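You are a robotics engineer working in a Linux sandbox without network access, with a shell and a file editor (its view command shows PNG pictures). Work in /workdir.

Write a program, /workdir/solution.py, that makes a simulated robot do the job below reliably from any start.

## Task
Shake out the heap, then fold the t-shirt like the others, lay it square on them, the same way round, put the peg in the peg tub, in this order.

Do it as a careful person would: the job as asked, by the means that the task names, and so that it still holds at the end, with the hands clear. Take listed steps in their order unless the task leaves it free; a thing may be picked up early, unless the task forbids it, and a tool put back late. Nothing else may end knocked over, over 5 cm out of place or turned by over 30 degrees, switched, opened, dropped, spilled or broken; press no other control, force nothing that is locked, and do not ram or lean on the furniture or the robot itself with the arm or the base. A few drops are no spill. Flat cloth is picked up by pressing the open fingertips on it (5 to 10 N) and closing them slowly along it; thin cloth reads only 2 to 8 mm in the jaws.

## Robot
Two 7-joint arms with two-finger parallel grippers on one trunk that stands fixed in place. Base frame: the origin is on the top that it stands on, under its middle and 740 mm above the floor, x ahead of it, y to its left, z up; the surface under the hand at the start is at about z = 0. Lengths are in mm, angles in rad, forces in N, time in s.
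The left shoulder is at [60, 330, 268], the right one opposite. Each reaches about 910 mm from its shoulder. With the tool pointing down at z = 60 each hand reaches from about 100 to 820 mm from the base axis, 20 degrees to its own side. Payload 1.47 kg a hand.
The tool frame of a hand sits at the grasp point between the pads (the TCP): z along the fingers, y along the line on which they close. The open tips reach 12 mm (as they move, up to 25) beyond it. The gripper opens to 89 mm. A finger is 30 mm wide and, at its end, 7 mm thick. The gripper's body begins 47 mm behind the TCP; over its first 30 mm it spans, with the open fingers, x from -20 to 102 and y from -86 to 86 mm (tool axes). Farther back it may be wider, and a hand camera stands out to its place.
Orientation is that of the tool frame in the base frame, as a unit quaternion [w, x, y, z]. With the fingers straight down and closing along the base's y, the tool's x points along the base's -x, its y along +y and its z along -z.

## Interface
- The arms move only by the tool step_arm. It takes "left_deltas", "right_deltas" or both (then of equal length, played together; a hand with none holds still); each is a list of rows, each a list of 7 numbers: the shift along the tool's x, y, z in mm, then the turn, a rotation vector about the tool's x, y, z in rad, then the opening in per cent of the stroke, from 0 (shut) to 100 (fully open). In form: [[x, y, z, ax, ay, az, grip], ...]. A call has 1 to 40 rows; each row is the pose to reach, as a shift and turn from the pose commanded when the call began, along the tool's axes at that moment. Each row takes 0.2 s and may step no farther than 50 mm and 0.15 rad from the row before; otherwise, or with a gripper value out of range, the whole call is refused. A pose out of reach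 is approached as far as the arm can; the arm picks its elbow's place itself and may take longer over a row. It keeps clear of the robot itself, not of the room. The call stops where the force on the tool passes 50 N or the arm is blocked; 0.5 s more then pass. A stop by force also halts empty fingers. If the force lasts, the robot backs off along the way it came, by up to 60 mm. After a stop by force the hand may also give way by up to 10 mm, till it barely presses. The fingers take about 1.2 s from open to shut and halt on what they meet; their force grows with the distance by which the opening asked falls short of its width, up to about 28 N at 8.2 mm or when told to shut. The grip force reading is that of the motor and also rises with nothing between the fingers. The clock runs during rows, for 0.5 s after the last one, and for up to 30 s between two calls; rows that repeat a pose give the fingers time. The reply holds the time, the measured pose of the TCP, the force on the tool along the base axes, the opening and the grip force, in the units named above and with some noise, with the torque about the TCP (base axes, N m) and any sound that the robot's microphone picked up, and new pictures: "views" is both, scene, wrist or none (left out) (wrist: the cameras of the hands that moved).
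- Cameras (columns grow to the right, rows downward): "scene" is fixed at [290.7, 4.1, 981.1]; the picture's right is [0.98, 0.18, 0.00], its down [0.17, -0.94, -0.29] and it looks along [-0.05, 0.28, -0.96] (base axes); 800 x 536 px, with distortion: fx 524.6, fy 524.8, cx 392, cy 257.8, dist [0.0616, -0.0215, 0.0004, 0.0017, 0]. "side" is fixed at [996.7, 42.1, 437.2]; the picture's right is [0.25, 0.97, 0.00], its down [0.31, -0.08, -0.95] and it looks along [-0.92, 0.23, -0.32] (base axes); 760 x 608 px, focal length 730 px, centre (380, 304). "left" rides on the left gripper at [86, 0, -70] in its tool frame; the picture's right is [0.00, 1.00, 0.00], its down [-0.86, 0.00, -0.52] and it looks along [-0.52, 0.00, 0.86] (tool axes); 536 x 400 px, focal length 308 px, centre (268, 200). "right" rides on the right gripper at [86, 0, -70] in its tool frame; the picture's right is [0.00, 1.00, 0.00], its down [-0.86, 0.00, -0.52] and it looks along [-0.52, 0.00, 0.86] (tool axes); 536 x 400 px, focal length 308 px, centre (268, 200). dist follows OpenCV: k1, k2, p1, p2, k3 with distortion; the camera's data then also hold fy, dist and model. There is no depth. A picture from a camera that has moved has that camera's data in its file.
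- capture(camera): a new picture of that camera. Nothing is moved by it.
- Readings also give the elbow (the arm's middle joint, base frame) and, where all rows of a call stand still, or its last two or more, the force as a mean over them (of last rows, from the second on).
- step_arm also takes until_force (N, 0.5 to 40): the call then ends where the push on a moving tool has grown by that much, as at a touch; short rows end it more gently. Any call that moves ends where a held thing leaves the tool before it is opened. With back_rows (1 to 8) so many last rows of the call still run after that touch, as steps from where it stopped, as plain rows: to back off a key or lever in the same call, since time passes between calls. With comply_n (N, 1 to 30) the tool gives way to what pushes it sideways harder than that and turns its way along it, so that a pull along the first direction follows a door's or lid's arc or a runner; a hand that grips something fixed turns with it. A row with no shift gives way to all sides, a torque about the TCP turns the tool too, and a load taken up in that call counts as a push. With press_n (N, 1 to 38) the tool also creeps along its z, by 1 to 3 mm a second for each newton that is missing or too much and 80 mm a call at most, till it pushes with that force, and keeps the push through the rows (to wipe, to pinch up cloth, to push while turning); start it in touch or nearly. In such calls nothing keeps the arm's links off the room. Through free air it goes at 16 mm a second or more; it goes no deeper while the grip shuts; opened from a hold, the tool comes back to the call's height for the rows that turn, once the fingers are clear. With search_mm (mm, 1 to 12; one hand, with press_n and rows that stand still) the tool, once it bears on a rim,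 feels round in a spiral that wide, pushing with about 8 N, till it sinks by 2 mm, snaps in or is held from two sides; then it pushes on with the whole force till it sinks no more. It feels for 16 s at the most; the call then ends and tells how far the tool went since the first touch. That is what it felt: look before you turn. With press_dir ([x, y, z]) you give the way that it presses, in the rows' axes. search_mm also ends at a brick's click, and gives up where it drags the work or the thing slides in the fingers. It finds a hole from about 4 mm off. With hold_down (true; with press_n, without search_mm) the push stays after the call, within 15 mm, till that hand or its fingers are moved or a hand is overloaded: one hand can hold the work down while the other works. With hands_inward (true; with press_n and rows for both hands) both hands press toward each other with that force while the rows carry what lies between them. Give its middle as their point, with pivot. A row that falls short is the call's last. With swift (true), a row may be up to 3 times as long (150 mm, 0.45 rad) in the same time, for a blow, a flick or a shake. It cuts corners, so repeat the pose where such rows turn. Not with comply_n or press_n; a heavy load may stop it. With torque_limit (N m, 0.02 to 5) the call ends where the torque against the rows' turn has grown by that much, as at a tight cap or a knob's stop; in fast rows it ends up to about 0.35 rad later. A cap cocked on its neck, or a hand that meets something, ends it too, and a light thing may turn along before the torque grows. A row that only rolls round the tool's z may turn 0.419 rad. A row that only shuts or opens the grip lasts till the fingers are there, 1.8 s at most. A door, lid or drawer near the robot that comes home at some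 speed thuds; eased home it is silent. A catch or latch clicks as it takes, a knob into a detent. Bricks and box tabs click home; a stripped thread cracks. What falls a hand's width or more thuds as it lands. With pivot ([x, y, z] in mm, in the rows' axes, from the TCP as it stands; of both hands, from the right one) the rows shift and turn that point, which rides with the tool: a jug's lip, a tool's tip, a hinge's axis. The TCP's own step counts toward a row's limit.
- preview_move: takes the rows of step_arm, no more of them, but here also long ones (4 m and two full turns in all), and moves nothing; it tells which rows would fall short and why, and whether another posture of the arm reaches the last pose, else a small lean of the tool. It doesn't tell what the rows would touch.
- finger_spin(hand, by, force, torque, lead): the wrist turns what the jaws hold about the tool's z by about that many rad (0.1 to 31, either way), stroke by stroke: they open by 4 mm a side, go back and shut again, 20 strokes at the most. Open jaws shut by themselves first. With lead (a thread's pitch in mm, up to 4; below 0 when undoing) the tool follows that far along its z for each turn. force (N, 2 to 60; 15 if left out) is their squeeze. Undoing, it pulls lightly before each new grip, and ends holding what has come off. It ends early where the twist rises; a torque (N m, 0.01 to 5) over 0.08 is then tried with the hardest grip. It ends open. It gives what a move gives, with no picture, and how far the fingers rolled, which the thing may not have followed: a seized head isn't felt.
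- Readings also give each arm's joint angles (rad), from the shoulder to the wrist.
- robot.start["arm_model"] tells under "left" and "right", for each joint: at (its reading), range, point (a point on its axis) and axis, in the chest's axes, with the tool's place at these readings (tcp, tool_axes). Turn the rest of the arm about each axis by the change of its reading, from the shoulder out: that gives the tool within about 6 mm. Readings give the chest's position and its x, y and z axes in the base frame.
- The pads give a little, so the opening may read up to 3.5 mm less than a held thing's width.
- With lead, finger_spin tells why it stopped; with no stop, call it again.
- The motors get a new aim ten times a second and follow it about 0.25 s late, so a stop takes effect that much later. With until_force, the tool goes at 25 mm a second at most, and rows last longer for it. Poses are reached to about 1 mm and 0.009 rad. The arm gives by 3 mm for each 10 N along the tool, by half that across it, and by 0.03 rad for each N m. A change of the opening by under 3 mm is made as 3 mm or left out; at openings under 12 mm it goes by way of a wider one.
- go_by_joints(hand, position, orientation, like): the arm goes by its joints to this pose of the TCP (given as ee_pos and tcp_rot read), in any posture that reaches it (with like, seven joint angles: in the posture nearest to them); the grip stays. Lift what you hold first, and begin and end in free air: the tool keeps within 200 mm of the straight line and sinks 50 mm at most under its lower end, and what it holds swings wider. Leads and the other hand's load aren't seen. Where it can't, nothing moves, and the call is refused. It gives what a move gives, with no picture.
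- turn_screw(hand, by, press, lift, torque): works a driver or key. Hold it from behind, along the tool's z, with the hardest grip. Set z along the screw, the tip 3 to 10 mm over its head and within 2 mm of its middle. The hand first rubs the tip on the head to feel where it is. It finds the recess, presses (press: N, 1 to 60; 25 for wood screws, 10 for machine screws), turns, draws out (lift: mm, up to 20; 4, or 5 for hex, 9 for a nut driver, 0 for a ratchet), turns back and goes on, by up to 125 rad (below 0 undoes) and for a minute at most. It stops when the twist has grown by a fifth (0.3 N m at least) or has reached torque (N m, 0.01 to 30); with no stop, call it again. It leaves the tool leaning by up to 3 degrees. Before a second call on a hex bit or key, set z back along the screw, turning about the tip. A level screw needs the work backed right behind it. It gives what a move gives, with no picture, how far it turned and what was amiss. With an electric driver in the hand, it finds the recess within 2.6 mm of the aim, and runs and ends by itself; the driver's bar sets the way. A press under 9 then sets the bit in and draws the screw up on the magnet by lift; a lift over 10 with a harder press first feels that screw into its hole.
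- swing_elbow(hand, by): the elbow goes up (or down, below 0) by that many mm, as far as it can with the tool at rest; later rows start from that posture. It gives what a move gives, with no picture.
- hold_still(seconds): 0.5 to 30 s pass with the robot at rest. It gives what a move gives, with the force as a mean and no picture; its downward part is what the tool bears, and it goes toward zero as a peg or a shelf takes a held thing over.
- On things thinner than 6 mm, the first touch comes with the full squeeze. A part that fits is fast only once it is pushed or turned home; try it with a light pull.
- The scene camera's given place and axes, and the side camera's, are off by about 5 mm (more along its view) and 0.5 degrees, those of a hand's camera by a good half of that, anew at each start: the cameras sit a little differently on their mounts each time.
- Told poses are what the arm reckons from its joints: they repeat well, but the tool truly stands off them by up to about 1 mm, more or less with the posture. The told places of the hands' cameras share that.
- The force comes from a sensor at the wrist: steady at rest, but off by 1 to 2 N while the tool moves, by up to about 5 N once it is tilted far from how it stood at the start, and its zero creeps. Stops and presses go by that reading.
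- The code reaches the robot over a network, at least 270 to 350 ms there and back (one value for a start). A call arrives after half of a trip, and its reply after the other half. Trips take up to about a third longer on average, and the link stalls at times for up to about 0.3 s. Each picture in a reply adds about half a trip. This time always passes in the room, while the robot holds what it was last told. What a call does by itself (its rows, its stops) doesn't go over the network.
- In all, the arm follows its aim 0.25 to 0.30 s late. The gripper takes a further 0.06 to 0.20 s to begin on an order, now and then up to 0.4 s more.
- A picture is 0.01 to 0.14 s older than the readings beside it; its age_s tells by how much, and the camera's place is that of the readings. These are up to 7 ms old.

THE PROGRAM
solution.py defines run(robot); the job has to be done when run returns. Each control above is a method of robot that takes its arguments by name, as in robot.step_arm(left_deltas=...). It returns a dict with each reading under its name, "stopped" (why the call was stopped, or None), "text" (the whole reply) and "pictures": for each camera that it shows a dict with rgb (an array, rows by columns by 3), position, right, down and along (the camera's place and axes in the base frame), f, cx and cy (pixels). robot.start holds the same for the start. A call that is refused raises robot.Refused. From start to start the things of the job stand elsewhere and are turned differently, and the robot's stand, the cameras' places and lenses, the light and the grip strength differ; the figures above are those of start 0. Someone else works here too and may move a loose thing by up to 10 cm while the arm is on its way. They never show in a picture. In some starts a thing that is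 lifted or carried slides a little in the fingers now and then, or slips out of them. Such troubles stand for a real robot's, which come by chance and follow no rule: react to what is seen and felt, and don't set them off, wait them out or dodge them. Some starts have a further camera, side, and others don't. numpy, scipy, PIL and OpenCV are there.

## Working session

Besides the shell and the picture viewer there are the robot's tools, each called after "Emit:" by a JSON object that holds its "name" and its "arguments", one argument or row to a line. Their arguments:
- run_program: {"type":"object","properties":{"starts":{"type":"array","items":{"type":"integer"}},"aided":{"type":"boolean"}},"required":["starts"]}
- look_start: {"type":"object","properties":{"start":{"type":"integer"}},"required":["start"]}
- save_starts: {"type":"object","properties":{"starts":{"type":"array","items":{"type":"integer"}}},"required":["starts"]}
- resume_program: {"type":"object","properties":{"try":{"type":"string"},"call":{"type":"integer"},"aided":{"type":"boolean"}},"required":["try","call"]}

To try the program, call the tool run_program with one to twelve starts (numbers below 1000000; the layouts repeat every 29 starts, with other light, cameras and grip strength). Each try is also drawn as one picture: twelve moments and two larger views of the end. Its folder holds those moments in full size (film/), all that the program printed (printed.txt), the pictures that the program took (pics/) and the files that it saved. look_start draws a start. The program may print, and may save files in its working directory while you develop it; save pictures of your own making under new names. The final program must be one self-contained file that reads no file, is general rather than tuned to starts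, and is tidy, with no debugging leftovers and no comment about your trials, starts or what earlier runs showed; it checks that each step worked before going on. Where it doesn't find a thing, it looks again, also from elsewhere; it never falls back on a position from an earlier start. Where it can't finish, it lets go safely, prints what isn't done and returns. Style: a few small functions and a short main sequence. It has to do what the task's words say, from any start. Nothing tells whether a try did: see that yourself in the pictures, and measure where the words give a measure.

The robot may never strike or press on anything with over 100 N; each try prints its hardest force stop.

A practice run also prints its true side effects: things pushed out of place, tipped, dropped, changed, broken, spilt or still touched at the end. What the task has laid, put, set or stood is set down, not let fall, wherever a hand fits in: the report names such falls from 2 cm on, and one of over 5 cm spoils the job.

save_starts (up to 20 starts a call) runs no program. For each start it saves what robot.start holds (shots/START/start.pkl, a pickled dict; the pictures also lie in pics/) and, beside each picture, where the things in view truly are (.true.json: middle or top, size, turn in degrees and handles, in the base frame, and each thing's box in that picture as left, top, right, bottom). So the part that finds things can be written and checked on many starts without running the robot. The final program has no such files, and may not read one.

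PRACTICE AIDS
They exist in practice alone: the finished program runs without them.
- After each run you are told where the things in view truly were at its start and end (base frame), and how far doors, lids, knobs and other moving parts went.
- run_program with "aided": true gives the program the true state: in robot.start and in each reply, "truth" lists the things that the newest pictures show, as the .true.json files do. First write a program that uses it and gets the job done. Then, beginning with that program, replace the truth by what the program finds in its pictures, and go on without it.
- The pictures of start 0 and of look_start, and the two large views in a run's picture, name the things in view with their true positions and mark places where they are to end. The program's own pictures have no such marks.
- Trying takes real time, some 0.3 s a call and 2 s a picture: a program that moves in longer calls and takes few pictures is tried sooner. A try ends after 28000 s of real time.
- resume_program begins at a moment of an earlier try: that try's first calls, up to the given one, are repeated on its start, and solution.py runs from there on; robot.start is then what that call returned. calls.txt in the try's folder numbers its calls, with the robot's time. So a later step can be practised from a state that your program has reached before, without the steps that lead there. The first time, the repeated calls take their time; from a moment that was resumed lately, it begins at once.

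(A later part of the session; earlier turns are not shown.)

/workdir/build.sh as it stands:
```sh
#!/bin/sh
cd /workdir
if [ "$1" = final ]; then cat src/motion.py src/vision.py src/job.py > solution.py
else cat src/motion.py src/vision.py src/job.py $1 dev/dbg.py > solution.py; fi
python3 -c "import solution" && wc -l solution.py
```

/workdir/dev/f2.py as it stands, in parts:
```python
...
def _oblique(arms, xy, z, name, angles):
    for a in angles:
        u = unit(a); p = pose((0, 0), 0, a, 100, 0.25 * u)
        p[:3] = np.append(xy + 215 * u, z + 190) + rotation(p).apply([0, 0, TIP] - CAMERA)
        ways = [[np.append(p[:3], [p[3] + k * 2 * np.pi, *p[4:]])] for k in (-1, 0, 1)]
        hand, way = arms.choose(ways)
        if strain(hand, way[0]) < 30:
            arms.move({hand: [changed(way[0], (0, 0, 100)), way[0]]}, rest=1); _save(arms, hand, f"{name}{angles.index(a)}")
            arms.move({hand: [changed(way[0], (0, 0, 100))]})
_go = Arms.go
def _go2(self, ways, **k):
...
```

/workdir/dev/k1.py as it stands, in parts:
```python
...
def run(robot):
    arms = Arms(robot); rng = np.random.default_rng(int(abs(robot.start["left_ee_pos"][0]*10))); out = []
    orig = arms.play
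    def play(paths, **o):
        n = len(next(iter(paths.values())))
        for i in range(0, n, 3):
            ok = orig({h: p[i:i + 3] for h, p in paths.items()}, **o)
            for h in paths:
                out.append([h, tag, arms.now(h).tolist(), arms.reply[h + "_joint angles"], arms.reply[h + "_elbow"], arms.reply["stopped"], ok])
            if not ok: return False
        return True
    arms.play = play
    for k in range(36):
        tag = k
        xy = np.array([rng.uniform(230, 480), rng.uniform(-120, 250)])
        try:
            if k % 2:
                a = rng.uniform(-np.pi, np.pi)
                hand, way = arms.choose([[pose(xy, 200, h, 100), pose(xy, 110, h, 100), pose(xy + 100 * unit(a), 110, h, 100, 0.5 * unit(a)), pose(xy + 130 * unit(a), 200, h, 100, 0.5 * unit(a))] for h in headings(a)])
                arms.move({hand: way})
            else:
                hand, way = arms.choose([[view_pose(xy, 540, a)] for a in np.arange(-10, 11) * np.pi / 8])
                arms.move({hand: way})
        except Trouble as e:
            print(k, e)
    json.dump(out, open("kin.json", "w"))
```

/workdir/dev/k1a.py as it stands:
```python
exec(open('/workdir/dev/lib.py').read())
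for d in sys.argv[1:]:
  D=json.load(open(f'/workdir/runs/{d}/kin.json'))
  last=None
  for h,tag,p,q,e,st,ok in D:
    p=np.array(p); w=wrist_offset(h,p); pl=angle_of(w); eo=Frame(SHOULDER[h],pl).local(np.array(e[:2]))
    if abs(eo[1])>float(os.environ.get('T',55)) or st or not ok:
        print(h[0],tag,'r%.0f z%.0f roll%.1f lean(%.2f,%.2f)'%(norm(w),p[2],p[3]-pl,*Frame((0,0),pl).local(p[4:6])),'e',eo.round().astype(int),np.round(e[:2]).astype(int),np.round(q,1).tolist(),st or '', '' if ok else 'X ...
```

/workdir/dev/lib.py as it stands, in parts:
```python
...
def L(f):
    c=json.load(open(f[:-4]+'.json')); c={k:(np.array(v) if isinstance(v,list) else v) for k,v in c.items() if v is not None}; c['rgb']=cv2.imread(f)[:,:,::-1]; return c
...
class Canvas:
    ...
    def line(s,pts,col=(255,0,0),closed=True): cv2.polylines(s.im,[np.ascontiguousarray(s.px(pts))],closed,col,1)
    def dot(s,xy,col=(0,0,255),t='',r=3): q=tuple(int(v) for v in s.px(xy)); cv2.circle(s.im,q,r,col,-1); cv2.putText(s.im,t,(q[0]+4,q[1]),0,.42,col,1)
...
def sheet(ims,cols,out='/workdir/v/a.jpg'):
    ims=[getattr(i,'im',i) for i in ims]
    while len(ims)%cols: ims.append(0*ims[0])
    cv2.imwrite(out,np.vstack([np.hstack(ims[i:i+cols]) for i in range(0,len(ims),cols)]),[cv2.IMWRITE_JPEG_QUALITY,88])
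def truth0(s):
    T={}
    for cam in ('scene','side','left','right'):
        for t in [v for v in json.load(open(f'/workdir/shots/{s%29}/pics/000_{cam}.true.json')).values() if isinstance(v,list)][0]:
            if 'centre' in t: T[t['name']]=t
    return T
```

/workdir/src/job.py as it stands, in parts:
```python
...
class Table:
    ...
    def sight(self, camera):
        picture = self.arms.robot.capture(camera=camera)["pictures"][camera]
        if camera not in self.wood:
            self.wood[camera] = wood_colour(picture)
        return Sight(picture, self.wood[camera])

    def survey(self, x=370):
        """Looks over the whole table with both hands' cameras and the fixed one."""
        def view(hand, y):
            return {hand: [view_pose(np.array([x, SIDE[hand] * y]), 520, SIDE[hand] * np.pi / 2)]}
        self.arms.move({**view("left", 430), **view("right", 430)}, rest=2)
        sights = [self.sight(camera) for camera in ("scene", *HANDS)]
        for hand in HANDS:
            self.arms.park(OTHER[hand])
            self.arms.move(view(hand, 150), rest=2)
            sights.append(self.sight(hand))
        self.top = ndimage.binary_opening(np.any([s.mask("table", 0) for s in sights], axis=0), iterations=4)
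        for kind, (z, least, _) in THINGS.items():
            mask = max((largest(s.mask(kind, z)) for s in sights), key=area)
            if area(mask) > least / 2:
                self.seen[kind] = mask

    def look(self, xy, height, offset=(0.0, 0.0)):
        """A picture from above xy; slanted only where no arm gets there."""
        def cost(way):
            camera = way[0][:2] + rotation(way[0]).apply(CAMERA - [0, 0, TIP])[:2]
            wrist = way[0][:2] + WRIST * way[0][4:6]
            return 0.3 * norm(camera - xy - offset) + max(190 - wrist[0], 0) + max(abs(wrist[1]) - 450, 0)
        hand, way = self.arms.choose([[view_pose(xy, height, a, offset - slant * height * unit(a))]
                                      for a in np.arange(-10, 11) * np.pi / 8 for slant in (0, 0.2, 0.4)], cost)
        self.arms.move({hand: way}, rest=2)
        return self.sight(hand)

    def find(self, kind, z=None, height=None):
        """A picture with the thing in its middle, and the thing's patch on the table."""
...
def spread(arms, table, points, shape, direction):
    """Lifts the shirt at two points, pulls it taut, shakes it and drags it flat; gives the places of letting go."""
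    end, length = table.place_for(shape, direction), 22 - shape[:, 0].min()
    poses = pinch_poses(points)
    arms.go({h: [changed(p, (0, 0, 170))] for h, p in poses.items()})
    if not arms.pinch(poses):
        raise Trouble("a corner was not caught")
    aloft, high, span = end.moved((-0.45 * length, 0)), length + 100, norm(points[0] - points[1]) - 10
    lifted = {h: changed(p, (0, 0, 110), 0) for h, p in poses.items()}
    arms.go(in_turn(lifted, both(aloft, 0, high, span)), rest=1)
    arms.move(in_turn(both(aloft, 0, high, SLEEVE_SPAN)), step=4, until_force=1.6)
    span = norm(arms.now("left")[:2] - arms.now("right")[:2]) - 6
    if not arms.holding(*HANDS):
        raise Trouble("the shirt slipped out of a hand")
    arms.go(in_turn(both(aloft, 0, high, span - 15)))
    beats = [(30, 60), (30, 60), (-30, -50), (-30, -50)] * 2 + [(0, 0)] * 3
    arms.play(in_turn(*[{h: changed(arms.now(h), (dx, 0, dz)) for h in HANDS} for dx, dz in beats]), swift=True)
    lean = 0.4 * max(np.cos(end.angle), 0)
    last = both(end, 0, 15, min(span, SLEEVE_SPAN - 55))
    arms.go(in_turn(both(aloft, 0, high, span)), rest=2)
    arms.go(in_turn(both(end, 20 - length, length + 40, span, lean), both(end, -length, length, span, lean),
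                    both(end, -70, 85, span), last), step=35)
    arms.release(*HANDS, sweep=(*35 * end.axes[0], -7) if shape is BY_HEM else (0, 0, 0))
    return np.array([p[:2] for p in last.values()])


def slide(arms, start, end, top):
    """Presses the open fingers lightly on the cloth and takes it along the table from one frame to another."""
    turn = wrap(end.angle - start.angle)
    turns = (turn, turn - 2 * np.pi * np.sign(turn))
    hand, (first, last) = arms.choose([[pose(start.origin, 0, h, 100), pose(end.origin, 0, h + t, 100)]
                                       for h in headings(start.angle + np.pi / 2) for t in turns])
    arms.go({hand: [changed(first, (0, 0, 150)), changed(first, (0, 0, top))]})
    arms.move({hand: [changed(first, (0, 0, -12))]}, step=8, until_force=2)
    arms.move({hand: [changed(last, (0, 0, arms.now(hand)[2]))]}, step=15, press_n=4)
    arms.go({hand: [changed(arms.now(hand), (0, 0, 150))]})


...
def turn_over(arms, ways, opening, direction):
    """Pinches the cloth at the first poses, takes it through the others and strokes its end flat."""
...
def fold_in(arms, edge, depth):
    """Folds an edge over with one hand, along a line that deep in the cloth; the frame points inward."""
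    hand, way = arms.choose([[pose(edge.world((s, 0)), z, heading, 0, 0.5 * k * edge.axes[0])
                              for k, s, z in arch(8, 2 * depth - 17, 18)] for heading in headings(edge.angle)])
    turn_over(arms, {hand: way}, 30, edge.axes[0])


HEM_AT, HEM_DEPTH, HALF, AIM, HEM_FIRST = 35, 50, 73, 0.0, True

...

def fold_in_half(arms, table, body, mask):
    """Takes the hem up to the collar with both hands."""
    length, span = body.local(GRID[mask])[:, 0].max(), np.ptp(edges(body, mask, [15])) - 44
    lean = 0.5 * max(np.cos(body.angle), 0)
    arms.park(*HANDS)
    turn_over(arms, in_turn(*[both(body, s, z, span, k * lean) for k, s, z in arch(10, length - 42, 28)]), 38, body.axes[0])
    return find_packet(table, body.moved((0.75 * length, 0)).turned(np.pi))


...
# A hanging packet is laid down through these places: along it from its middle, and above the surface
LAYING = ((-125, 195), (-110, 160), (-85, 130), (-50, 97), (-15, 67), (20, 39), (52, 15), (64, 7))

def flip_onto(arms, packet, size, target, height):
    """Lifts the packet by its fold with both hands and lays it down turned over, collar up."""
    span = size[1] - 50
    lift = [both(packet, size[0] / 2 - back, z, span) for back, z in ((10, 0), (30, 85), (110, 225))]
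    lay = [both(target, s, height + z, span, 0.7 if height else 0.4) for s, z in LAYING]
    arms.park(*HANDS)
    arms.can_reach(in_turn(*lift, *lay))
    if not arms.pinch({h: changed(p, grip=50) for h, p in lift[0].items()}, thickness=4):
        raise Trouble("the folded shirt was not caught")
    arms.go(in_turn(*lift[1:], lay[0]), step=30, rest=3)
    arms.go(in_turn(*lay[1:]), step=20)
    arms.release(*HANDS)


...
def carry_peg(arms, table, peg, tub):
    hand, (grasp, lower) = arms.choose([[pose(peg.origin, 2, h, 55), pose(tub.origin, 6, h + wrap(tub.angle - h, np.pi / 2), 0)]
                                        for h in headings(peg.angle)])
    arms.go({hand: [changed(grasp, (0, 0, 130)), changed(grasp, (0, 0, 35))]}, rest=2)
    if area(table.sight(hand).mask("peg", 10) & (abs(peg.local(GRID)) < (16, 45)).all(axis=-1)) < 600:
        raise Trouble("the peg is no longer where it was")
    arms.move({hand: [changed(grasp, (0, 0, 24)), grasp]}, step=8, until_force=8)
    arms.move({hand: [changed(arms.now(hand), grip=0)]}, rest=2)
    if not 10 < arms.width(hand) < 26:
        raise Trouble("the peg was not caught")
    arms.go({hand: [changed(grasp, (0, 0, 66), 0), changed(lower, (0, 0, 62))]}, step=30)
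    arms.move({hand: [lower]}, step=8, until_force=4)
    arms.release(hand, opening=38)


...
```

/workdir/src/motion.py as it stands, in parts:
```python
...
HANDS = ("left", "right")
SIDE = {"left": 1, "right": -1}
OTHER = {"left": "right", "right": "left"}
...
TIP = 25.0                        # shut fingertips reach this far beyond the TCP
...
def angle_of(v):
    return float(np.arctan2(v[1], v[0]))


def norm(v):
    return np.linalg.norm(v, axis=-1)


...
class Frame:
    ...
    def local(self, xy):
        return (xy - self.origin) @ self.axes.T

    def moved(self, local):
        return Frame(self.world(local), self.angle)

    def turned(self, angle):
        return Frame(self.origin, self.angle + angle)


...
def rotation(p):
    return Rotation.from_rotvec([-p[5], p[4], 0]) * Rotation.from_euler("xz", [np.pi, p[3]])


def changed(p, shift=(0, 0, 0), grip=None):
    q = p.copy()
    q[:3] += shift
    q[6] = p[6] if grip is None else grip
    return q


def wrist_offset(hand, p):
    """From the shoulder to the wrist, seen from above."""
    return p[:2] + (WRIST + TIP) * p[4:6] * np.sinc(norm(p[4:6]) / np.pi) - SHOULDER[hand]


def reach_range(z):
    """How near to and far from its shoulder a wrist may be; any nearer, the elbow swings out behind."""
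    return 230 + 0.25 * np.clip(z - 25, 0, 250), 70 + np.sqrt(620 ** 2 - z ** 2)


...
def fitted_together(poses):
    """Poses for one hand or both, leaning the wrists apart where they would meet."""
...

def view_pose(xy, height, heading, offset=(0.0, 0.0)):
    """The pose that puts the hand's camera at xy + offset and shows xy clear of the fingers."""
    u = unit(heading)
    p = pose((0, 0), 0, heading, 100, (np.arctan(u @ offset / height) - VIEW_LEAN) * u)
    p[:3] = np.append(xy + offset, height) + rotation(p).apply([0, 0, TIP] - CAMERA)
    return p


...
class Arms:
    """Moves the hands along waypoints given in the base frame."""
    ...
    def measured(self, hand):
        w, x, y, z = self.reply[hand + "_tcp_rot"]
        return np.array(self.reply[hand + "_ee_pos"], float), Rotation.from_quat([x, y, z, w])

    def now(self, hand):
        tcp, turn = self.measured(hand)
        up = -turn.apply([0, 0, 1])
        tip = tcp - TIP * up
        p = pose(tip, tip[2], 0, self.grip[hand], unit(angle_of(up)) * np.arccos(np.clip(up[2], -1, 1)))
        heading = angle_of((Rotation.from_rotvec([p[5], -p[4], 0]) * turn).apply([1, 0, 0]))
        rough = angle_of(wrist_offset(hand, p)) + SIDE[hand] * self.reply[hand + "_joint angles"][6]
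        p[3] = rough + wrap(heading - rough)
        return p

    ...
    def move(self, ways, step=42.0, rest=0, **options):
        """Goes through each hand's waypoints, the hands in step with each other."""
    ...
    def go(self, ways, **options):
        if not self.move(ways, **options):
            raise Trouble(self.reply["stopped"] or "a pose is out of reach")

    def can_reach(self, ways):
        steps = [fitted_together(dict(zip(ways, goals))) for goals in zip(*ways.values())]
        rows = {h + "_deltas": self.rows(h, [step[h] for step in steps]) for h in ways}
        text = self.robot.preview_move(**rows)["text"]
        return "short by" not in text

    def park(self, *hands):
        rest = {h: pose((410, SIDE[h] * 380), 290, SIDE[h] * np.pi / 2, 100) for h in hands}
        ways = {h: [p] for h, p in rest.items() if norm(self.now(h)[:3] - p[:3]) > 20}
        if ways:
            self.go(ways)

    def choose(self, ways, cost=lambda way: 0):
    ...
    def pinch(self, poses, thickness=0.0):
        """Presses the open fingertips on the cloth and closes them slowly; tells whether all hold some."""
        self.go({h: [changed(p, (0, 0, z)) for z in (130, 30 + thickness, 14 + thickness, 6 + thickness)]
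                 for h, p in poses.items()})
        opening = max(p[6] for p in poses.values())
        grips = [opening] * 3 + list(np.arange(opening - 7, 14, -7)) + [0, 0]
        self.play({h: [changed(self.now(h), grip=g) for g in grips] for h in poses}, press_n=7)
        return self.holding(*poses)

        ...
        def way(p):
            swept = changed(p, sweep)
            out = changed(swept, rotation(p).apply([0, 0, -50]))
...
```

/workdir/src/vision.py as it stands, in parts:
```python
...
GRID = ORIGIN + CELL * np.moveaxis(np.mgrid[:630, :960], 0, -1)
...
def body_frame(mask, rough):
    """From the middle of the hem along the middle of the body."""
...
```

View /workdir/v/b.jpg

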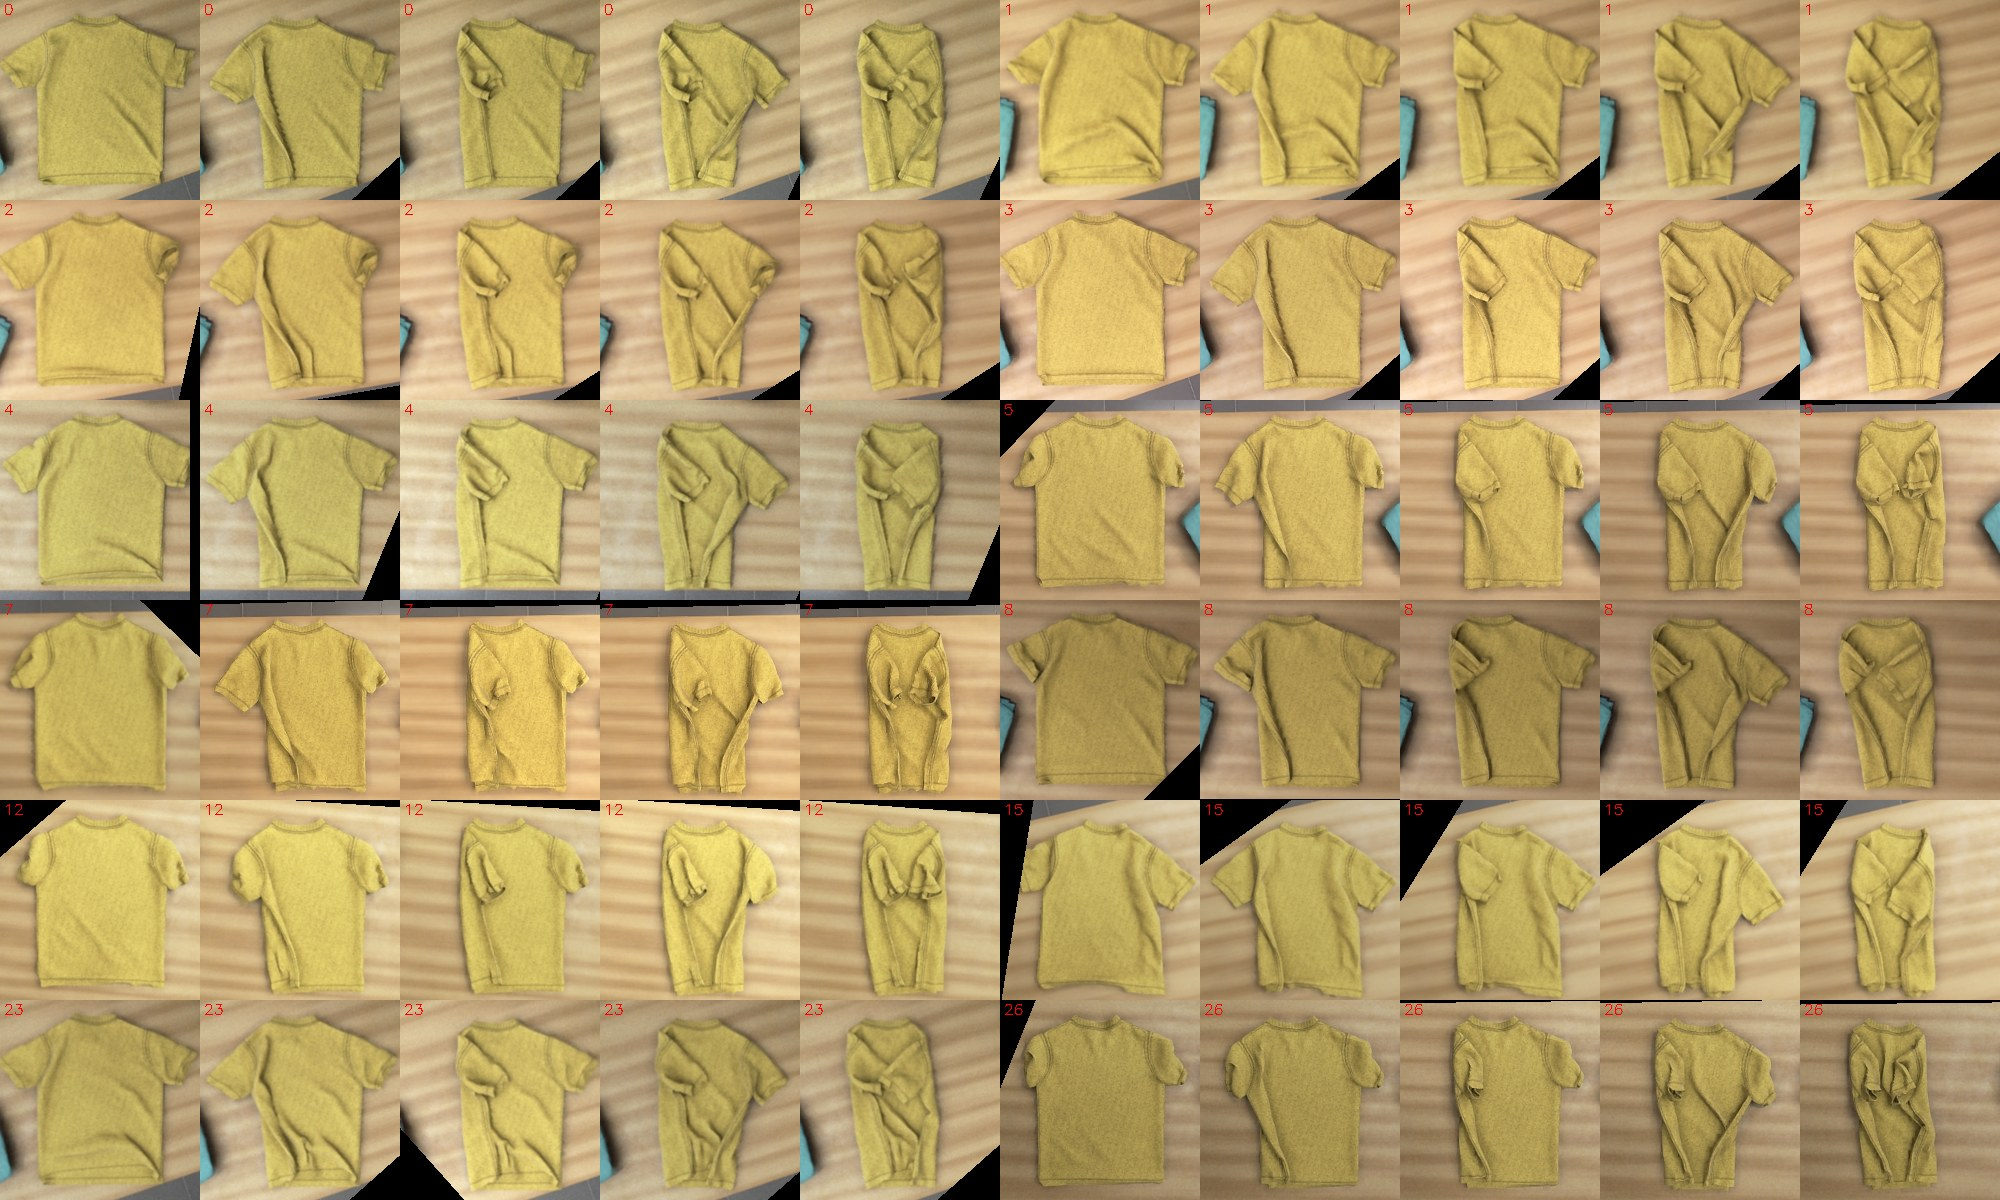

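```bash
cd /workdir && grep -A8 ">> flip_onto" runs/022_start5/log.txt | cut -c1-420; python3 - <<'E'
exec(open('/workdir/dev/lib.py').read())
for s in range(29):
    try: T=truth0(s)
    except Exception as e: print(s,e); continue
    g=lambda n:[t for k,t in T.items() if n(k)]
    o=[]
    for nm,f in (('pile',lambda k:'folded' in k),('peg',lambda k:k=='peg'),('tub',lambda k:'tub' in k)):
        t=sorted(g(f),key=lambda t:-t['centre'][2])
        o.append(f"{nm} {t[0]['centre'][0]:.0f},{t[0]['centre'][1]:.0f} {t[0].get('yaw_deg',t[0].get('yaw',''))}" if t else nm+' -')
    print(s,*o,[k for k in T if 'shirt' in k], sep=' | ')
print(list(T.values())[0])
E
```

```text
>> flip_onto (,F(411,61,192),[161.1, 210.6],F(269,-262,37),40.00)
77 step 233.1 r[410, -381, 315] F[-0.4, 0.0, 0.0] w88.7 e[-11, -320, 557]  [[458, -49, 3], [463, 168, 10], [359, 148, 14], [391, 68, 20]] open 0.33 top 38.0
PREVIEW left hand would fall short: row 4 (row 4: the arm would meet the other arm; short by 38.0 mm and 0.052 rad; another posture of the arm reaches the last pose)
78 step 237.3 l[325, 125, 34] F[0.0, -0.3, 0.5] w44.5 e[96, 298, 562] r[361, -32, 35] F[-0.3, 0.1, 0.9] w45.2 e[169, -279, 540]  [[458, -49, 3], [462, 166, 10], [360, 149, 8], [390, 68, 22]] open 0.33 top 31.0
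79 step 243.0 l[327, 124, 30] F[0.7, 0.2, 7.2] w4.8 e[103, 298, 561] r[362, -30, 30] F[-0.5, -0.4, 7.0] w6.1 e[173, -278, 538]  [[445, -53, 2], [447, 161, 11], [349, 147, 7], [381, 65, 22]] open 0.3 top 34.0
80 step 249.3 l[140, -249, 251] F[1.1, -2.0, -1.0] w4.4 e[150, 236, 536] r[226, -390, 254] F[-0.3, 0.7, -1.4] w4.4 e[-54, -312, 542] ['left hand out of reach, approached as far as the arm can: row 27 (row 27: the arm would meet the other arm; short by 15.0 mm and 0.035 rad)'] [[222, -436, 143], [171, -261, 111], [132, -245, 203], [169, -315, 168]] open 0.13 top 254.0
!! flip_onto a pose is out of reach
!! stack a pose is out of reach
Traceback (most recent call last):
0 | pile 354,-163 96.0 | peg 388,448 -173.0 | tub 217,509 90.0 | ['yellow t-shirt', 'folded teal t-shirt', 'folded pink t-shirt']
1 | pile 366,-183 72.0 | peg 413,447 -132.0 | tub 250,490 91.0 | ['yellow t-shirt', 'folded teal t-shirt', 'folded pink t-shirt']
2 | pile 407,-210 61.0 | peg 401,465 155.0 | tub 269,509 86.0 | ['yellow t-shirt', 'folded teal t-shirt', 'folded pink t-shirt']
3 | pile 343,-175 98.0 | peg 402,425 -108.0 | tub 285,460 90.0 | ['yellow t-shirt', 'folded teal t-shirt', 'folded pink t-shirt']
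4 | pile 283,-124 59.0 | peg 384,469 72.0 | tub 189,532 90.0 | ['yellow t-shirt', 'folded teal t-shirt', 'folded pink t-shirt']
5 | pile - | peg 372,420 90.0 | tub 218,358 102.0 | ['yellow t-shirt']
6 | pile 333,-168 54.0 | peg 480,417 -108.0 | tub 285,461 66.0 | ['yellow t-shirt', 'folded teal t-shirt', 'folded pink t-shirt']
7 | pile 313,-280 56.0 | peg 362,393 122.0 | tub 225,392 109.0 | ['yellow t-shirt', 'folded teal t-shirt', 'folded pink t-shirt']
8 | pile 416,-242 76.0 | peg 464,412 177.0 | tub 303,341 76.0 | ['yellow t-shirt', 'folded teal t-shirt']
9 | pile 406,-173 59.0 | peg 414,471 -10.0 | tub 286,451 101.0 | ['yellow t-shirt', 'folded teal t-shirt', 'folded pink t-shirt']
10 | pile - | peg 427,417 -151.0 | tub 211,363 101.0 | ['yellow t-shirt']
11 | pile - | peg 25,-212 134.0 | tub 180,-141 -61.0 | ['yellow t-shirt']
12 | pile - | peg 557,339 -150.0 | tub 431,300 75.0 | ['yellow t-shirt']
13 | pile 429,-232 120.0 | peg 437,373 50.0 | tub 307,354 96.0 | ['yellow t-shirt', 'folded teal t-shirt', 'folded pink t-shirt']
14 | pile 325,-233 62.0 | peg 412,419 -132.0 | tub 260,503 74.0 | ['yellow t-shirt', 'folded teal t-shirt', 'folded pink t-shirt']
15 | pile 388,-134 66.0 | peg 521,507 63.0 | tub 395,536 175.0 | ['yellow t-shirt', 'folded teal t-shirt', 'folded pink t-shirt']
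16 | pile - | peg 53,-221 -154.0 | tub 222,-170 -50.0 | ['yellow t-shirt']
17 | pile 316,-228 115.0 | peg 407,406 19.0 | tub 290,446 -171.0 | ['yellow t-shirt', 'folded teal t-shirt', 'folded pink t-shirt']
18 | pile - | peg 432,394 59.0 | tub 295,359 76.0 | ['yellow t-shirt']
19 | pile 409,-289 108.0 | peg 429,351 -38.0 | tub 240,353 94.0 | ['yellow t-shirt', 'folded teal t-shirt', 'folded pink t-shirt']
20 | pile 395,-274 103.0 | peg 447,396 -128.0 | tub 328,408 96.0 | ['yellow t-shirt', 'folded teal t-shirt']
21 | pile 335,-255 76.0 | peg 362,404 -114.0 | tub 227,394 107.0 | ['yellow t-shirt', 'folded teal t-shirt', 'folded pink t-shirt']
22 | pile 369,-176 76.0 | peg 404,454 87.0 | tub 272,473 104.0 | ['yellow t-shirt', 'folded teal t-shirt', 'folded pink t-shirt']
23 | pile 417,-110 94.0 | peg 481,534 50.0 | tub 325,501 88.0 | ['yellow t-shirt', 'folded teal t-shirt', 'folded pink t-shirt']
24 | pile 323,-229 81.0 | peg 403,395 -109.0 | tub 248,384 73.0 | ['yellow t-shirt', 'folded teal t-shirt']
25 | pile 348,-254 67.0 | peg 385,389 146.0 | tub 246,387 57.0 | ['yellow t-shirt', 'folded teal t-shirt', 'folded pink t-shirt']
26 | pile 439,-221 81.0 | peg 461,428 62.0 | tub 271,456 94.0 | ['yellow t-shirt', 'folded teal t-shirt', 'folded pink t-shirt']
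27 | pile - | peg 464,369 29.0 | tub 327,424 115.0 | ['yellow t-shirt']
28 | pile 418,-164 102.0 | peg 426,432 92.0 | tub 258,468 74.0 | ['yellow t-shirt', 'folded teal t-shirt', 'folded pink t-shirt']
{'name': 'yellow t-shirt', 'centre': [328.0, 122.0, 32.0], 'corners': [[427.0, 170.0, 5.0], [254.0, 181.0, 5.0], [250.0, 74.0, 2.0], [377.0, 18.0, 8.0]], 'top_z': 109.0, 'own_corners': [[383.0, 158.0, 2.0], [344.0, 143.0, 2.0], [249.0, 171.0, 4.0], [364.0, 30.0, 1.0]], 'lies_open': 0.25, 'neck': [248.0, 77.0, 9.0], 'box': [262, 0, 442, 67]}
```

```bash
cd /workdir
python3 - <<'E'
import re
p='/workdir/src/motion.py'; s=open(p).read()
s=s.replace('''    return 230 + 0.25 * np.clip(z - 25, 0, 250), 70 + np.sqrt(620 ** 2 - z ** 2)''','''    return np.interp(z, [25, 100, 170], [230, 280, 305]), 70 + np.sqrt(620 ** 2 - z ** 2)''')
s=s.replace('''def changed(p, shift''','''def tcp(p):
    return p[:3] - rotation(p).apply([0, 0, TIP])


def changed(p, shift''')
s=s.replace('''def view_pose(''','''def posture(hand, p):
    """Rough joint angles for a pose, with the elbow in the upright plane through shoulder and wrist."""
    plane = angle_of(wrist_offset(hand, p))
    return [-SIDE[hand] * plane, 0.0, 0.0, 2.0, 0.0, 1.4, float(SIDE[hand] * (p[3] - plane))]


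def view_pose(''')
s=s.replace('''        tcp, turn = self.measured(hand)
        up = -turn.apply([0, 0, 1])
        tip = tcp - TIP * up''','''        place, turn = self.measured(hand)
        up = -turn.apply([0, 0, 1])
        tip = place - TIP * up''')
s=s.replace('''        tcp, turn = self.measured(hand)
        back = turn.inv()
        return [[*back.apply(p[:3] - rotation(p).apply([0, 0, TIP]) - tcp).tolist(),
                 *(back * rotation(p)).as_rotvec().tolist(), float(p[6])] for p in path]''','''        place, turn = self.measured(hand)
        back = turn.inv()
        return [[*back.apply(tcp(p) - place).tolist(), *(back * rotation(p)).as_rotvec().tolist(), float(p[6])]
                for p in path]''')
s=s.replace('''    def can_reach(self''','''    def travel(self, poses):
        """Goes through free air by the joints, since straight moves let the elbows drift aside."""
        for hand, p in sorted(fitted_together(poses).items(), key=lambda item: SIDE[item[0]] * self.now(item[0])[1]):
            try:
                self.reply = self.robot.go_by_joints(hand=hand, position=tcp(p).tolist(), like=posture(hand, p),
                                                     orientation=np.roll(rotation(p).as_quat(), 1).tolist())
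            except self.robot.Refused:
                self.move({hand: [p]})

    def can_reach(self''')
s=s.replace('''        ways = {h: [p] for h, p in rest.items() if norm(self.now(h)[:3] - p[:3]) > 20}
        if ways:
            self.go(ways)
''','''        self.travel({h: p for h, p in rest.items() if norm(self.now(h)[:3] - p[:3]) > 20})
''')
s=s.replace('''        self.go({h: [changed(p, (0, 0, z)) for z in (130, 30 + thickness, 14 + thickness, 6 + thickness)]
                 for h, p in poses.items()})''','''        self.travel({h: changed(p, (0, 0, 160)) for h, p in poses.items()})
        self.go({h: [changed(p, (0, 0, z + thickness)) for z in (110, 30, 14, 6)] for h, p in poses.items()})''')
open(p,'w').write(s)
p='/workdir/dev/k1.py'; s=open(p).read()
s=s.replace('''                arms.move({hand: way})
            else''','''                arms.travel({hand: way[0]}); arms.move({hand: way})
            else''').replace('''                arms.move({hand: way})
        except''','''                t=arms.reply["t"]; arms.travel({hand: way[0]}); print(round(arms.reply["t"]-t,1), [l for l in arms.reply["text"].split("\\n") if not l.startswith(("t:","left","right","chest"))], end=";"); arms.move({hand: way})
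        except''')
open(p,'w').write(s)
E
cat src/motion.py src/vision.py src/job.py dev/k1.py > solution.py
```

```text
(no output)
```

Emit:
{"name": "run_program", "arguments": {
  "starts": [0,4],
  "aided": true
}}

```text
start 0: the program ran to its end; ended at 240 s after 135 calls; force stops 0; side effects: none; picture: runs/024_start0/film.png
truly, at the start (base frame, mm): yellow t-shirt middle [342.0, 98.0, 32.0], its own corners (two of the hem, then the upper outer ends) [[287.0, 62.0, 2.0], [326.0, 77.0, 2.0], [421.0, 48.0, 4.0], [306.0, 190.0, 1.0]], the middle of its top edge [422.0, 143.0, 9.0], 25% lying open; peg middle [388.0, 448.0, 8.0], turned -173.0 degrees; peg tub top [217.0, 509.0, 4.0], turned 90.0 degrees; folded teal t-shirt middle [354.0, -163.0, 30.0], turned 96.0 degrees; folded pink t-shirt middle [344.0, -171.0, 10.0], turned 94.0 degrees; peg tub middle [217.0, 509.0, 25.0], turned 90.0 degrees
truly, at the end (base frame, mm): yellow t-shirt middle [343.0, 98.0, 32.0], its own corners (two of the hem, then the upper outer ends) [[287.0, 62.0, 2.0], [326.0, 77.0, 2.0], [421.0, 48.0, 4.0], [306.0, 190.0, 1.0]], the middle of its top edge [422.0, 143.0, 9.0], 24% lying open; peg middle [388.0, 448.0, 8.0], turned -173.0 degrees; peg tub middle [217.0, 509.0, 25.0], turned 90.0 degrees
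2.0 [];2.1 [];2.6 [];2.1 [];2.5 [];2.2 [];2.5 [];1.9 [];1.6 [];2.4 [];2.5 [];3.0 [];2.3 [];2.6 [];2.3 [];1.6 [];3.3 [];2.2 [];

start 4: the program ran to its end; ended at 257 s after 138 calls; force stops 0; side effects: none; picture: runs/024_start4/film.png
truly, at the start (base frame, mm): yellow t-shirt middle [292.0, 148.0, 32.0], its own corners (two of the hem, then the upper outer ends) [[237.0, 112.0, 2.0], [276.0, 127.0, 2.0], [371.0, 98.0, 4.0], [256.0, 240.0, 1.0]], the middle of its top edge [372.0, 193.0, 9.0], 25% lying open; peg middle [384.0, 469.0, 8.0], turned 72.0 degrees; peg tub top [189.0, 532.0, 4.0], turned 90.0 degrees; folded teal t-shirt middle [283.0, -124.0, 30.0], turned 59.0 degrees; folded pink t-shirt middle [275.0, -123.0, 10.0], turned 57.0 degrees; peg tub middle [189.0, 532.0, 25.0], turned 90.0 degrees
truly, at the end (base frame, mm): yellow t-shirt middle [293.0, 149.0, 31.0], its own corners (two of the hem, then the upper outer ends) [[237.0, 112.0, 2.0], [276.0, 127.0, 2.0], [371.0, 99.0, 5.0], [256.0, 240.0, 1.0]], the middle of its top edge [372.0, 193.0, 9.0], 24% lying open; peg middle [384.0, 469.0, 8.0], turned 72.0 degrees; folded teal t-shirt middle [283.0, -124.0, 30.0], turned 59.0 degrees; folded pink t-shirt middle [275.0, -123.0, 10.0], turned 57.0 degrees
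2.1 [];2.0 [];2.5 [];2.3 [];1.9 [];2.1 [];2.5 [];2.3 [];3.4 [];2.1 [];2.8 [];2.2 [];3.2 [];3.1 [];3.2 [];3.0 [];2.9 [];2.7 [];
```

```bash
cd /workdir && T=70 python3 dev/k1a.py 024_start0 024_start4 | head -50
```

```text
l 3 r301 z110 roll-0.5 lean(0.23,0.44) e [-62  93] [-36 386] [0.2, -0.5, -0.6, 2.8, 0.2, 1.0, -0.5]  
l 3 r310 z200 roll-0.5 lean(0.25,0.42) e [-91 117] [-78 384] [0.2, -0.7, -0.6, 2.6, 0.1, 1.3, -0.3]  
l 25 r285 z109 roll-0.3 lean(0.31,0.47) e [-75 107] [-15 437] [0.7, -0.6, -0.7, 2.8, 0.2, 1.0, -0.3]  
l 25 r305 z200 roll-0.4 lean(0.40,0.45) e [-91 126] [-45 445] [0.6, -0.7, -0.6, 2.6, 0.2, 1.4, -0.2]  
r 27 r367 z140 roll-2.8 lean(-0.17,0.47) e [ 14 121] [ -61 -315] [0.3, -0.5, 1.2, 2.6, -0.1, 0.5, 2.7]  
r 27 r362 z201 roll-2.8 lean(-0.15,0.48) e [-18 140] [ -79 -354] [0.5, -0.6, 1.0, 2.5, 0.0, 0.7, 2.6]  
```

```bash
cd /workdir && grep -n -B12 -A1 "leant" runs/022_start16/log.txt | cut -c1-200 | grep -v "^[0-9]*-  " | head -30; python3 - <<'E'
exec(open('/workdir/dev/lib.py').read())
ims=[]
for s in (11,16):
    fs=[f for f in sorted(glob.glob(f'/workdir/runs/022_start{s}/pics/*.png')) if not os.path.basename(f).startswith('000')][:5]
    for f in (fs[0],fs[2]):
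        c=Canvas(L(f),(200,-330),330,res=1.6,z=0)
        for y in (-600,-500,-400): c.line([(-100,y),(500,y)],closed=False)
        c.dot((60,-330)); c.dot((0,0)); ims.append(c)
sheet(ims,4)
E
```

```text
154-106 step 328.0 l[101, 637, 294] F[0.3, 0.4, -0.4] w88.8 e[-47, 289, 543]  [[170, 640, 11], [214, 440, 29], [151, 457, 45], [133, 531, 49]] open 0.33 top 82.0
155-107 step 332.2 l[238, 585, 194] F[0.1, 0.3, -0.2] w88.8 e[-16, 345, 556]  [[170, 640, 11], [214, 440, 29], [151, 457, 45], [133, 531, 49]] open 0.33 top 82.0
156-108 capture {'camera': 'left'}
157-109 step 334.3 l[239, 584, 294] F[-0.2, 0.3, -0.6] w88.8 e[-33, 337, 551]  [[170, 640, 11], [214, 440, 29], [151, 457, 45], [133, 531, 49]] open 0.33 top 82.0
158-110 step 337.0 l[410, 380, 314] F[0.0, 0.2, -0.4] w88.8 e[-10, 312, 557]  [[170, 640, 11], [214, 440, 29], [151, 457, 45], [133, 531, 49]] open 0.33 top 82.0
159-111 step 340.2 r[230, -102, 266] F[-0.2, -0.1, 0.0] w88.8 e[-152, -159, 388]  [[170, 640, 11], [214, 440, 29], [151, 457, 45], [133, 531, 49]] open 0.33 top 82.0
160-112 capture {'camera': 'right'}
161-== rectangle (F(219,-175,40),[110.9, 111.4])
162-113 step 349.9 r[148, -187, 256] F[0.2, -0.2, 0.1] w88.8 e[-26, -435, 533]  [[170, 640, 11], [214, 440, 29], [151, 457, 45], [133, 531, 49]] open 0.33 top 82.0
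163-114 step 351.3 r[149, -186, 256] F[0.0, -0.2, 0.1] w88.8 e[-26, -434, 533]  [[170, 640, 11], [214, 440, 29], [151, 457, 45], [133, 531, 49]] open 0.33 top 82.0
164-115 capture {'camera': 'right'}
165->> carry_peg (,,F(47,-222,-154),F(219,-175,40))
166:116 step 353.2 r[149, -185, 256] F[-0.3, -0.4, -0.1] w56.4 e[-21, -438, 533] ['the right forearm leant on something, up to 39 N', 'stops so far: 1', 'stopped in row 1 (right hand): the arm was blo
167-!! carry_peg stopped in row 1 (right hand): the arm was blocked (forearm on something outside); the commanded pose is now the measured one
168:117 step 356.8 l[410, 380, 443] F[0.0, 0.2, -0.7] w48.8 e[13, 317, 562] r[173, -176, 379] F[-0.1, -0.3, 0.3] w48.8 e[0, -416, 547] ['the right forearm leant on something, up to 14 N', 'stops so fa
169-118 step 358.6 l[410, 381, 315] F[0.1, 0.4, -0.3] w88.8 e[-11, 311, 557] ['stops so far: 1'] [[170, 640, 11], [214, 440, 29], [151, 457, 45], [133, 531, 49]] open 0.33 top 82.0
170-119 step 360.6 r[278, -176, 266] F[-0.3, -0.2, 0.1] w88.8 e[1, -401, 551] ['stops so far: 1'] [[170, 640, 11], [214, 440, 29], [151, 457, 45], [133, 531, 49]] open 0.33 top 82.0
171-120 capture {'camera': 'right'}
172-== rectangle (F(216,-168,40),[110.8, 111.5])
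173:121 step 364.2 r[156, -178, 256] F[0.0, -0.3, 0.1] w88.8 e[-33, -424, 535] ['the right forearm leant on something, up to 31 N', 'stops so far: 2', 'stopped in row 6 (right hand): the arm was block
174-122 capture {'camera': 'right'}
175->> carry_peg (,,F(46,-222,-155),F(216,-168,40))
176:123 step 366.3 r[157, -178, 256] F[0.0, -0.3, -0.1] w63.6 e[-18, -438, 534] ['the right forearm leant on something, up to 38 N', 'stops so far: 3', 'stopped in row 1 (right hand): the arm was bloc
177-!! carry_peg stopped in row 1 (right hand): the arm was blocked (forearm on something outside); the commanded pose is now the measured one
178:124 step 369.8 l[410, 380, 446] F[0.2, 0.3, -0.3] w48.8 e[13, 316, 562] r[178, -169, 380] F[-0.4, -0.3, 0.2] w48.8 e[3, -416, 547] ['the right forearm leant on something, up to 11 N', 'stops so fa
179-125 step 371.6 l[410, 381, 315] F[0.6, 0.3, -0.3] w88.8 e[-11, 310, 556] ['stops so far: 3'] [[170, 640, 11], [214, 440, 29], [151, 457, 45], [133, 531, 49]] open 0.33 top 82.0
180-126 step 373.8 r[276, -168, 266] F[0.0, -0.5, 0.4] w88.8 e[3, -402, 551] ['stops so far: 3'] [[170, 640, 11], [214, 440, 29], [151, 457, 45], [133, 531, 49]] open 0.33 top 82.0
181-127 capture {'camera': 'right'}
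182-== rectangle (F(217,-169,40),[110.8, 111.4])
183:128 step 377.2 r[166, -177, 258] F[-0.1, -0.1, 0.3] w88.8 e[-28, -425, 536] ['the right forearm leant on something, up to 29 N', 'stops so far: 4', 'stopped in row 5 (right hand): the arm was bloc
```

View /workdir/v/a.jpg

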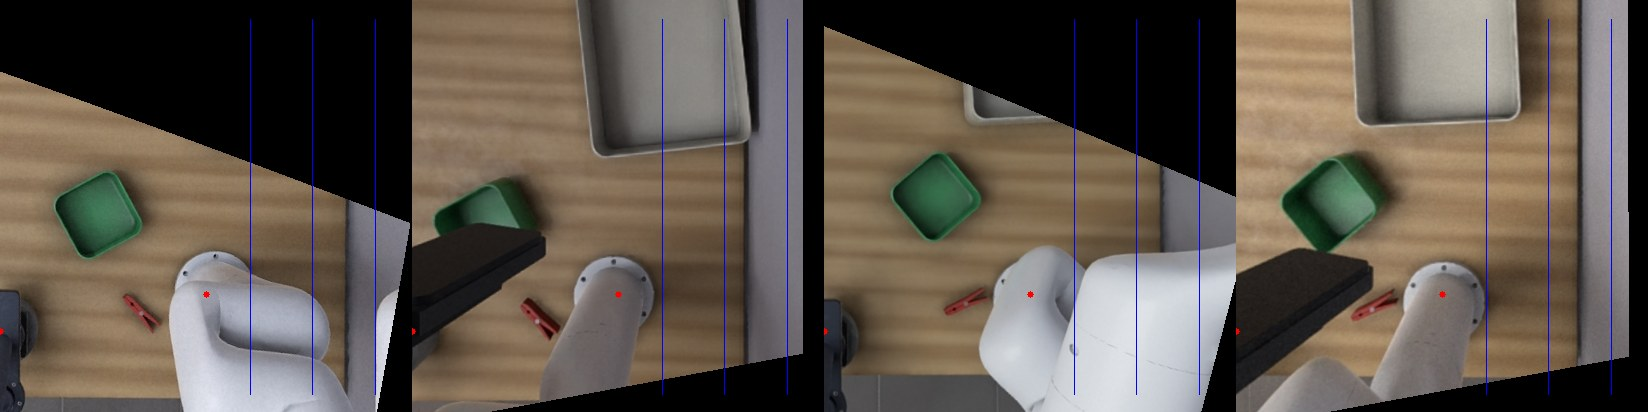

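```bash
cd /workdir && python3 - <<'E'
p='/workdir/src/job.py'; s=open(p).read()
def rep(a,b):
    global s
    assert s.count(a)==1,(a,s.count(a)); s=s.replace(a,b)
rep('''        def view(hand, y):
            return {hand: [view_pose(np.array([x, SIDE[hand] * y]), 520, SIDE[hand] * np.pi / 2)]}
        self.arms.move({**view("left", 430), **view("right", 430)}, rest=2)
        sights = [self.sight(camera) for camera in ("scene", *HANDS)]
        for hand in HANDS:
            self.arms.park(OTHER[hand])
            self.arms.move(view(hand, 150), rest=2)
            sights.append(self.sight(hand))
''','''        sights = []
        for hand in HANDS:
            self.arms.park(OTHER[hand])
            sights += [self.view(hand, view_pose(np.array([x, SIDE[hand] * y]), 520, SIDE[hand] * np.pi / 2)) for y in (150, 430)]
        sights.append(self.sight("scene"))
''')
rep('''    def survey(self''','''    def view(self, hand, p):
        self.arms.travel({hand: p})
        self.arms.move({hand: [p]}, rest=1)
        return self.sight(hand)

    def survey(self''')
rep('''        self.arms.move({hand: way}, rest=2)
        return self.sight(hand)

    def find''','''        return self.view(hand, way[0])

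    def find''')
rep('''    arms.go({h: [changed(p, (0, 0, 170))] for h, p in poses.items()})
    if not arms.pinch(poses):''','''    if not arms.pinch(poses):''')
rep('''    arms.go({hand: [changed(first, (0, 0, 150)), changed(first, (0, 0, top))]})''','''    arms.travel({hand: changed(first, (0, 0, 160))})
    arms.go({hand: [changed(first, (0, 0, 130)), changed(first, (0, 0, top))]})''')
rep('''    arms.go({hand: [changed(grasp, (0, 0, 130)), changed''','''    arms.travel({hand: changed(grasp, (0, 0, 160))})
    arms.go({hand: [changed(grasp, (0, 0, 130)), changed''')
a=s.index('HEM_AT, HEM_DEPTH'); b=s.index('def fold_in_half')
s=s[:a]+'''HEM_DEPTH, HALF = 47, 77


def fold_sides(arms, table, body, mask):
    """Folds in each side, hem corner first, then sleeve; gives the strip's frame and patch."""
    for side in (1, -1):
        for at_hem in (True, False):
            u, v = body.local(GRID[mask]).T * [[1], [side]]
            station = 35 if at_hem else u[(u > 150) & (v > v[u > 150].max() - 40)].mean()
            edge = v[abs(u - station) < 8].max()
            depth = HEM_DEPTH if at_hem else edge - HALF
            fold_in(arms, body.moved((station, side * edge)).turned(-side * np.pi / 2), depth)
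            mask = table.find("shirt", z=8)[1]
    return body_frame(mask, body), mask


'''+s[b:]
rep('''LAYING = ((-125, 195), (-110, 160), (-85, 130), (-50, 97), (-15, 67), (20, 39), (52, 15), (64, 7))''',
'''LAYING = ((-88, 195), (-88, 165), (-68, 130), (-40, 97), (-10, 67), (22, 39), (52, 15), (64, 7))''')
rep('''    arms.park(*HANDS)
    turn_over(arms, in_turn''','''    turn_over(arms, in_turn''')
rep('''    arms.park(*HANDS)
    arms.can_reach''','''    arms.can_reach''')
open(p,'w').write(s)
p='/workdir/dev/f2.py'; s=open(p).read()
rep('''arms.move({hand: [changed(way[0], (0, 0, 100)), way[0]]}, rest=1)''','''arms.travel({hand: changed(way[0], (0, 0, 60))}); arms.move({hand: way}, rest=1)''')
rep('''
            arms.move({hand: [changed(way[0], (0, 0, 100))]})''','')
open(p,'w').write(s)
E
cat > dev/queue.txt <<'E'
{}
{"LAYING": [[-125, 195], [-110, 160], [-85, 130], [-50, 97], [-15, 67], [20, 39], [52, 15], [64, 7]]}
{}
{}
{"HEM_DEPTH": 43}
{}
{"HEM_DEPTH": 43}
{}
{"HEM_DEPTH": 43}
{}
{"HEM_DEPTH": 43}
{}
E
./build.sh dev/f2.py
```

```text
879 solution.py
```

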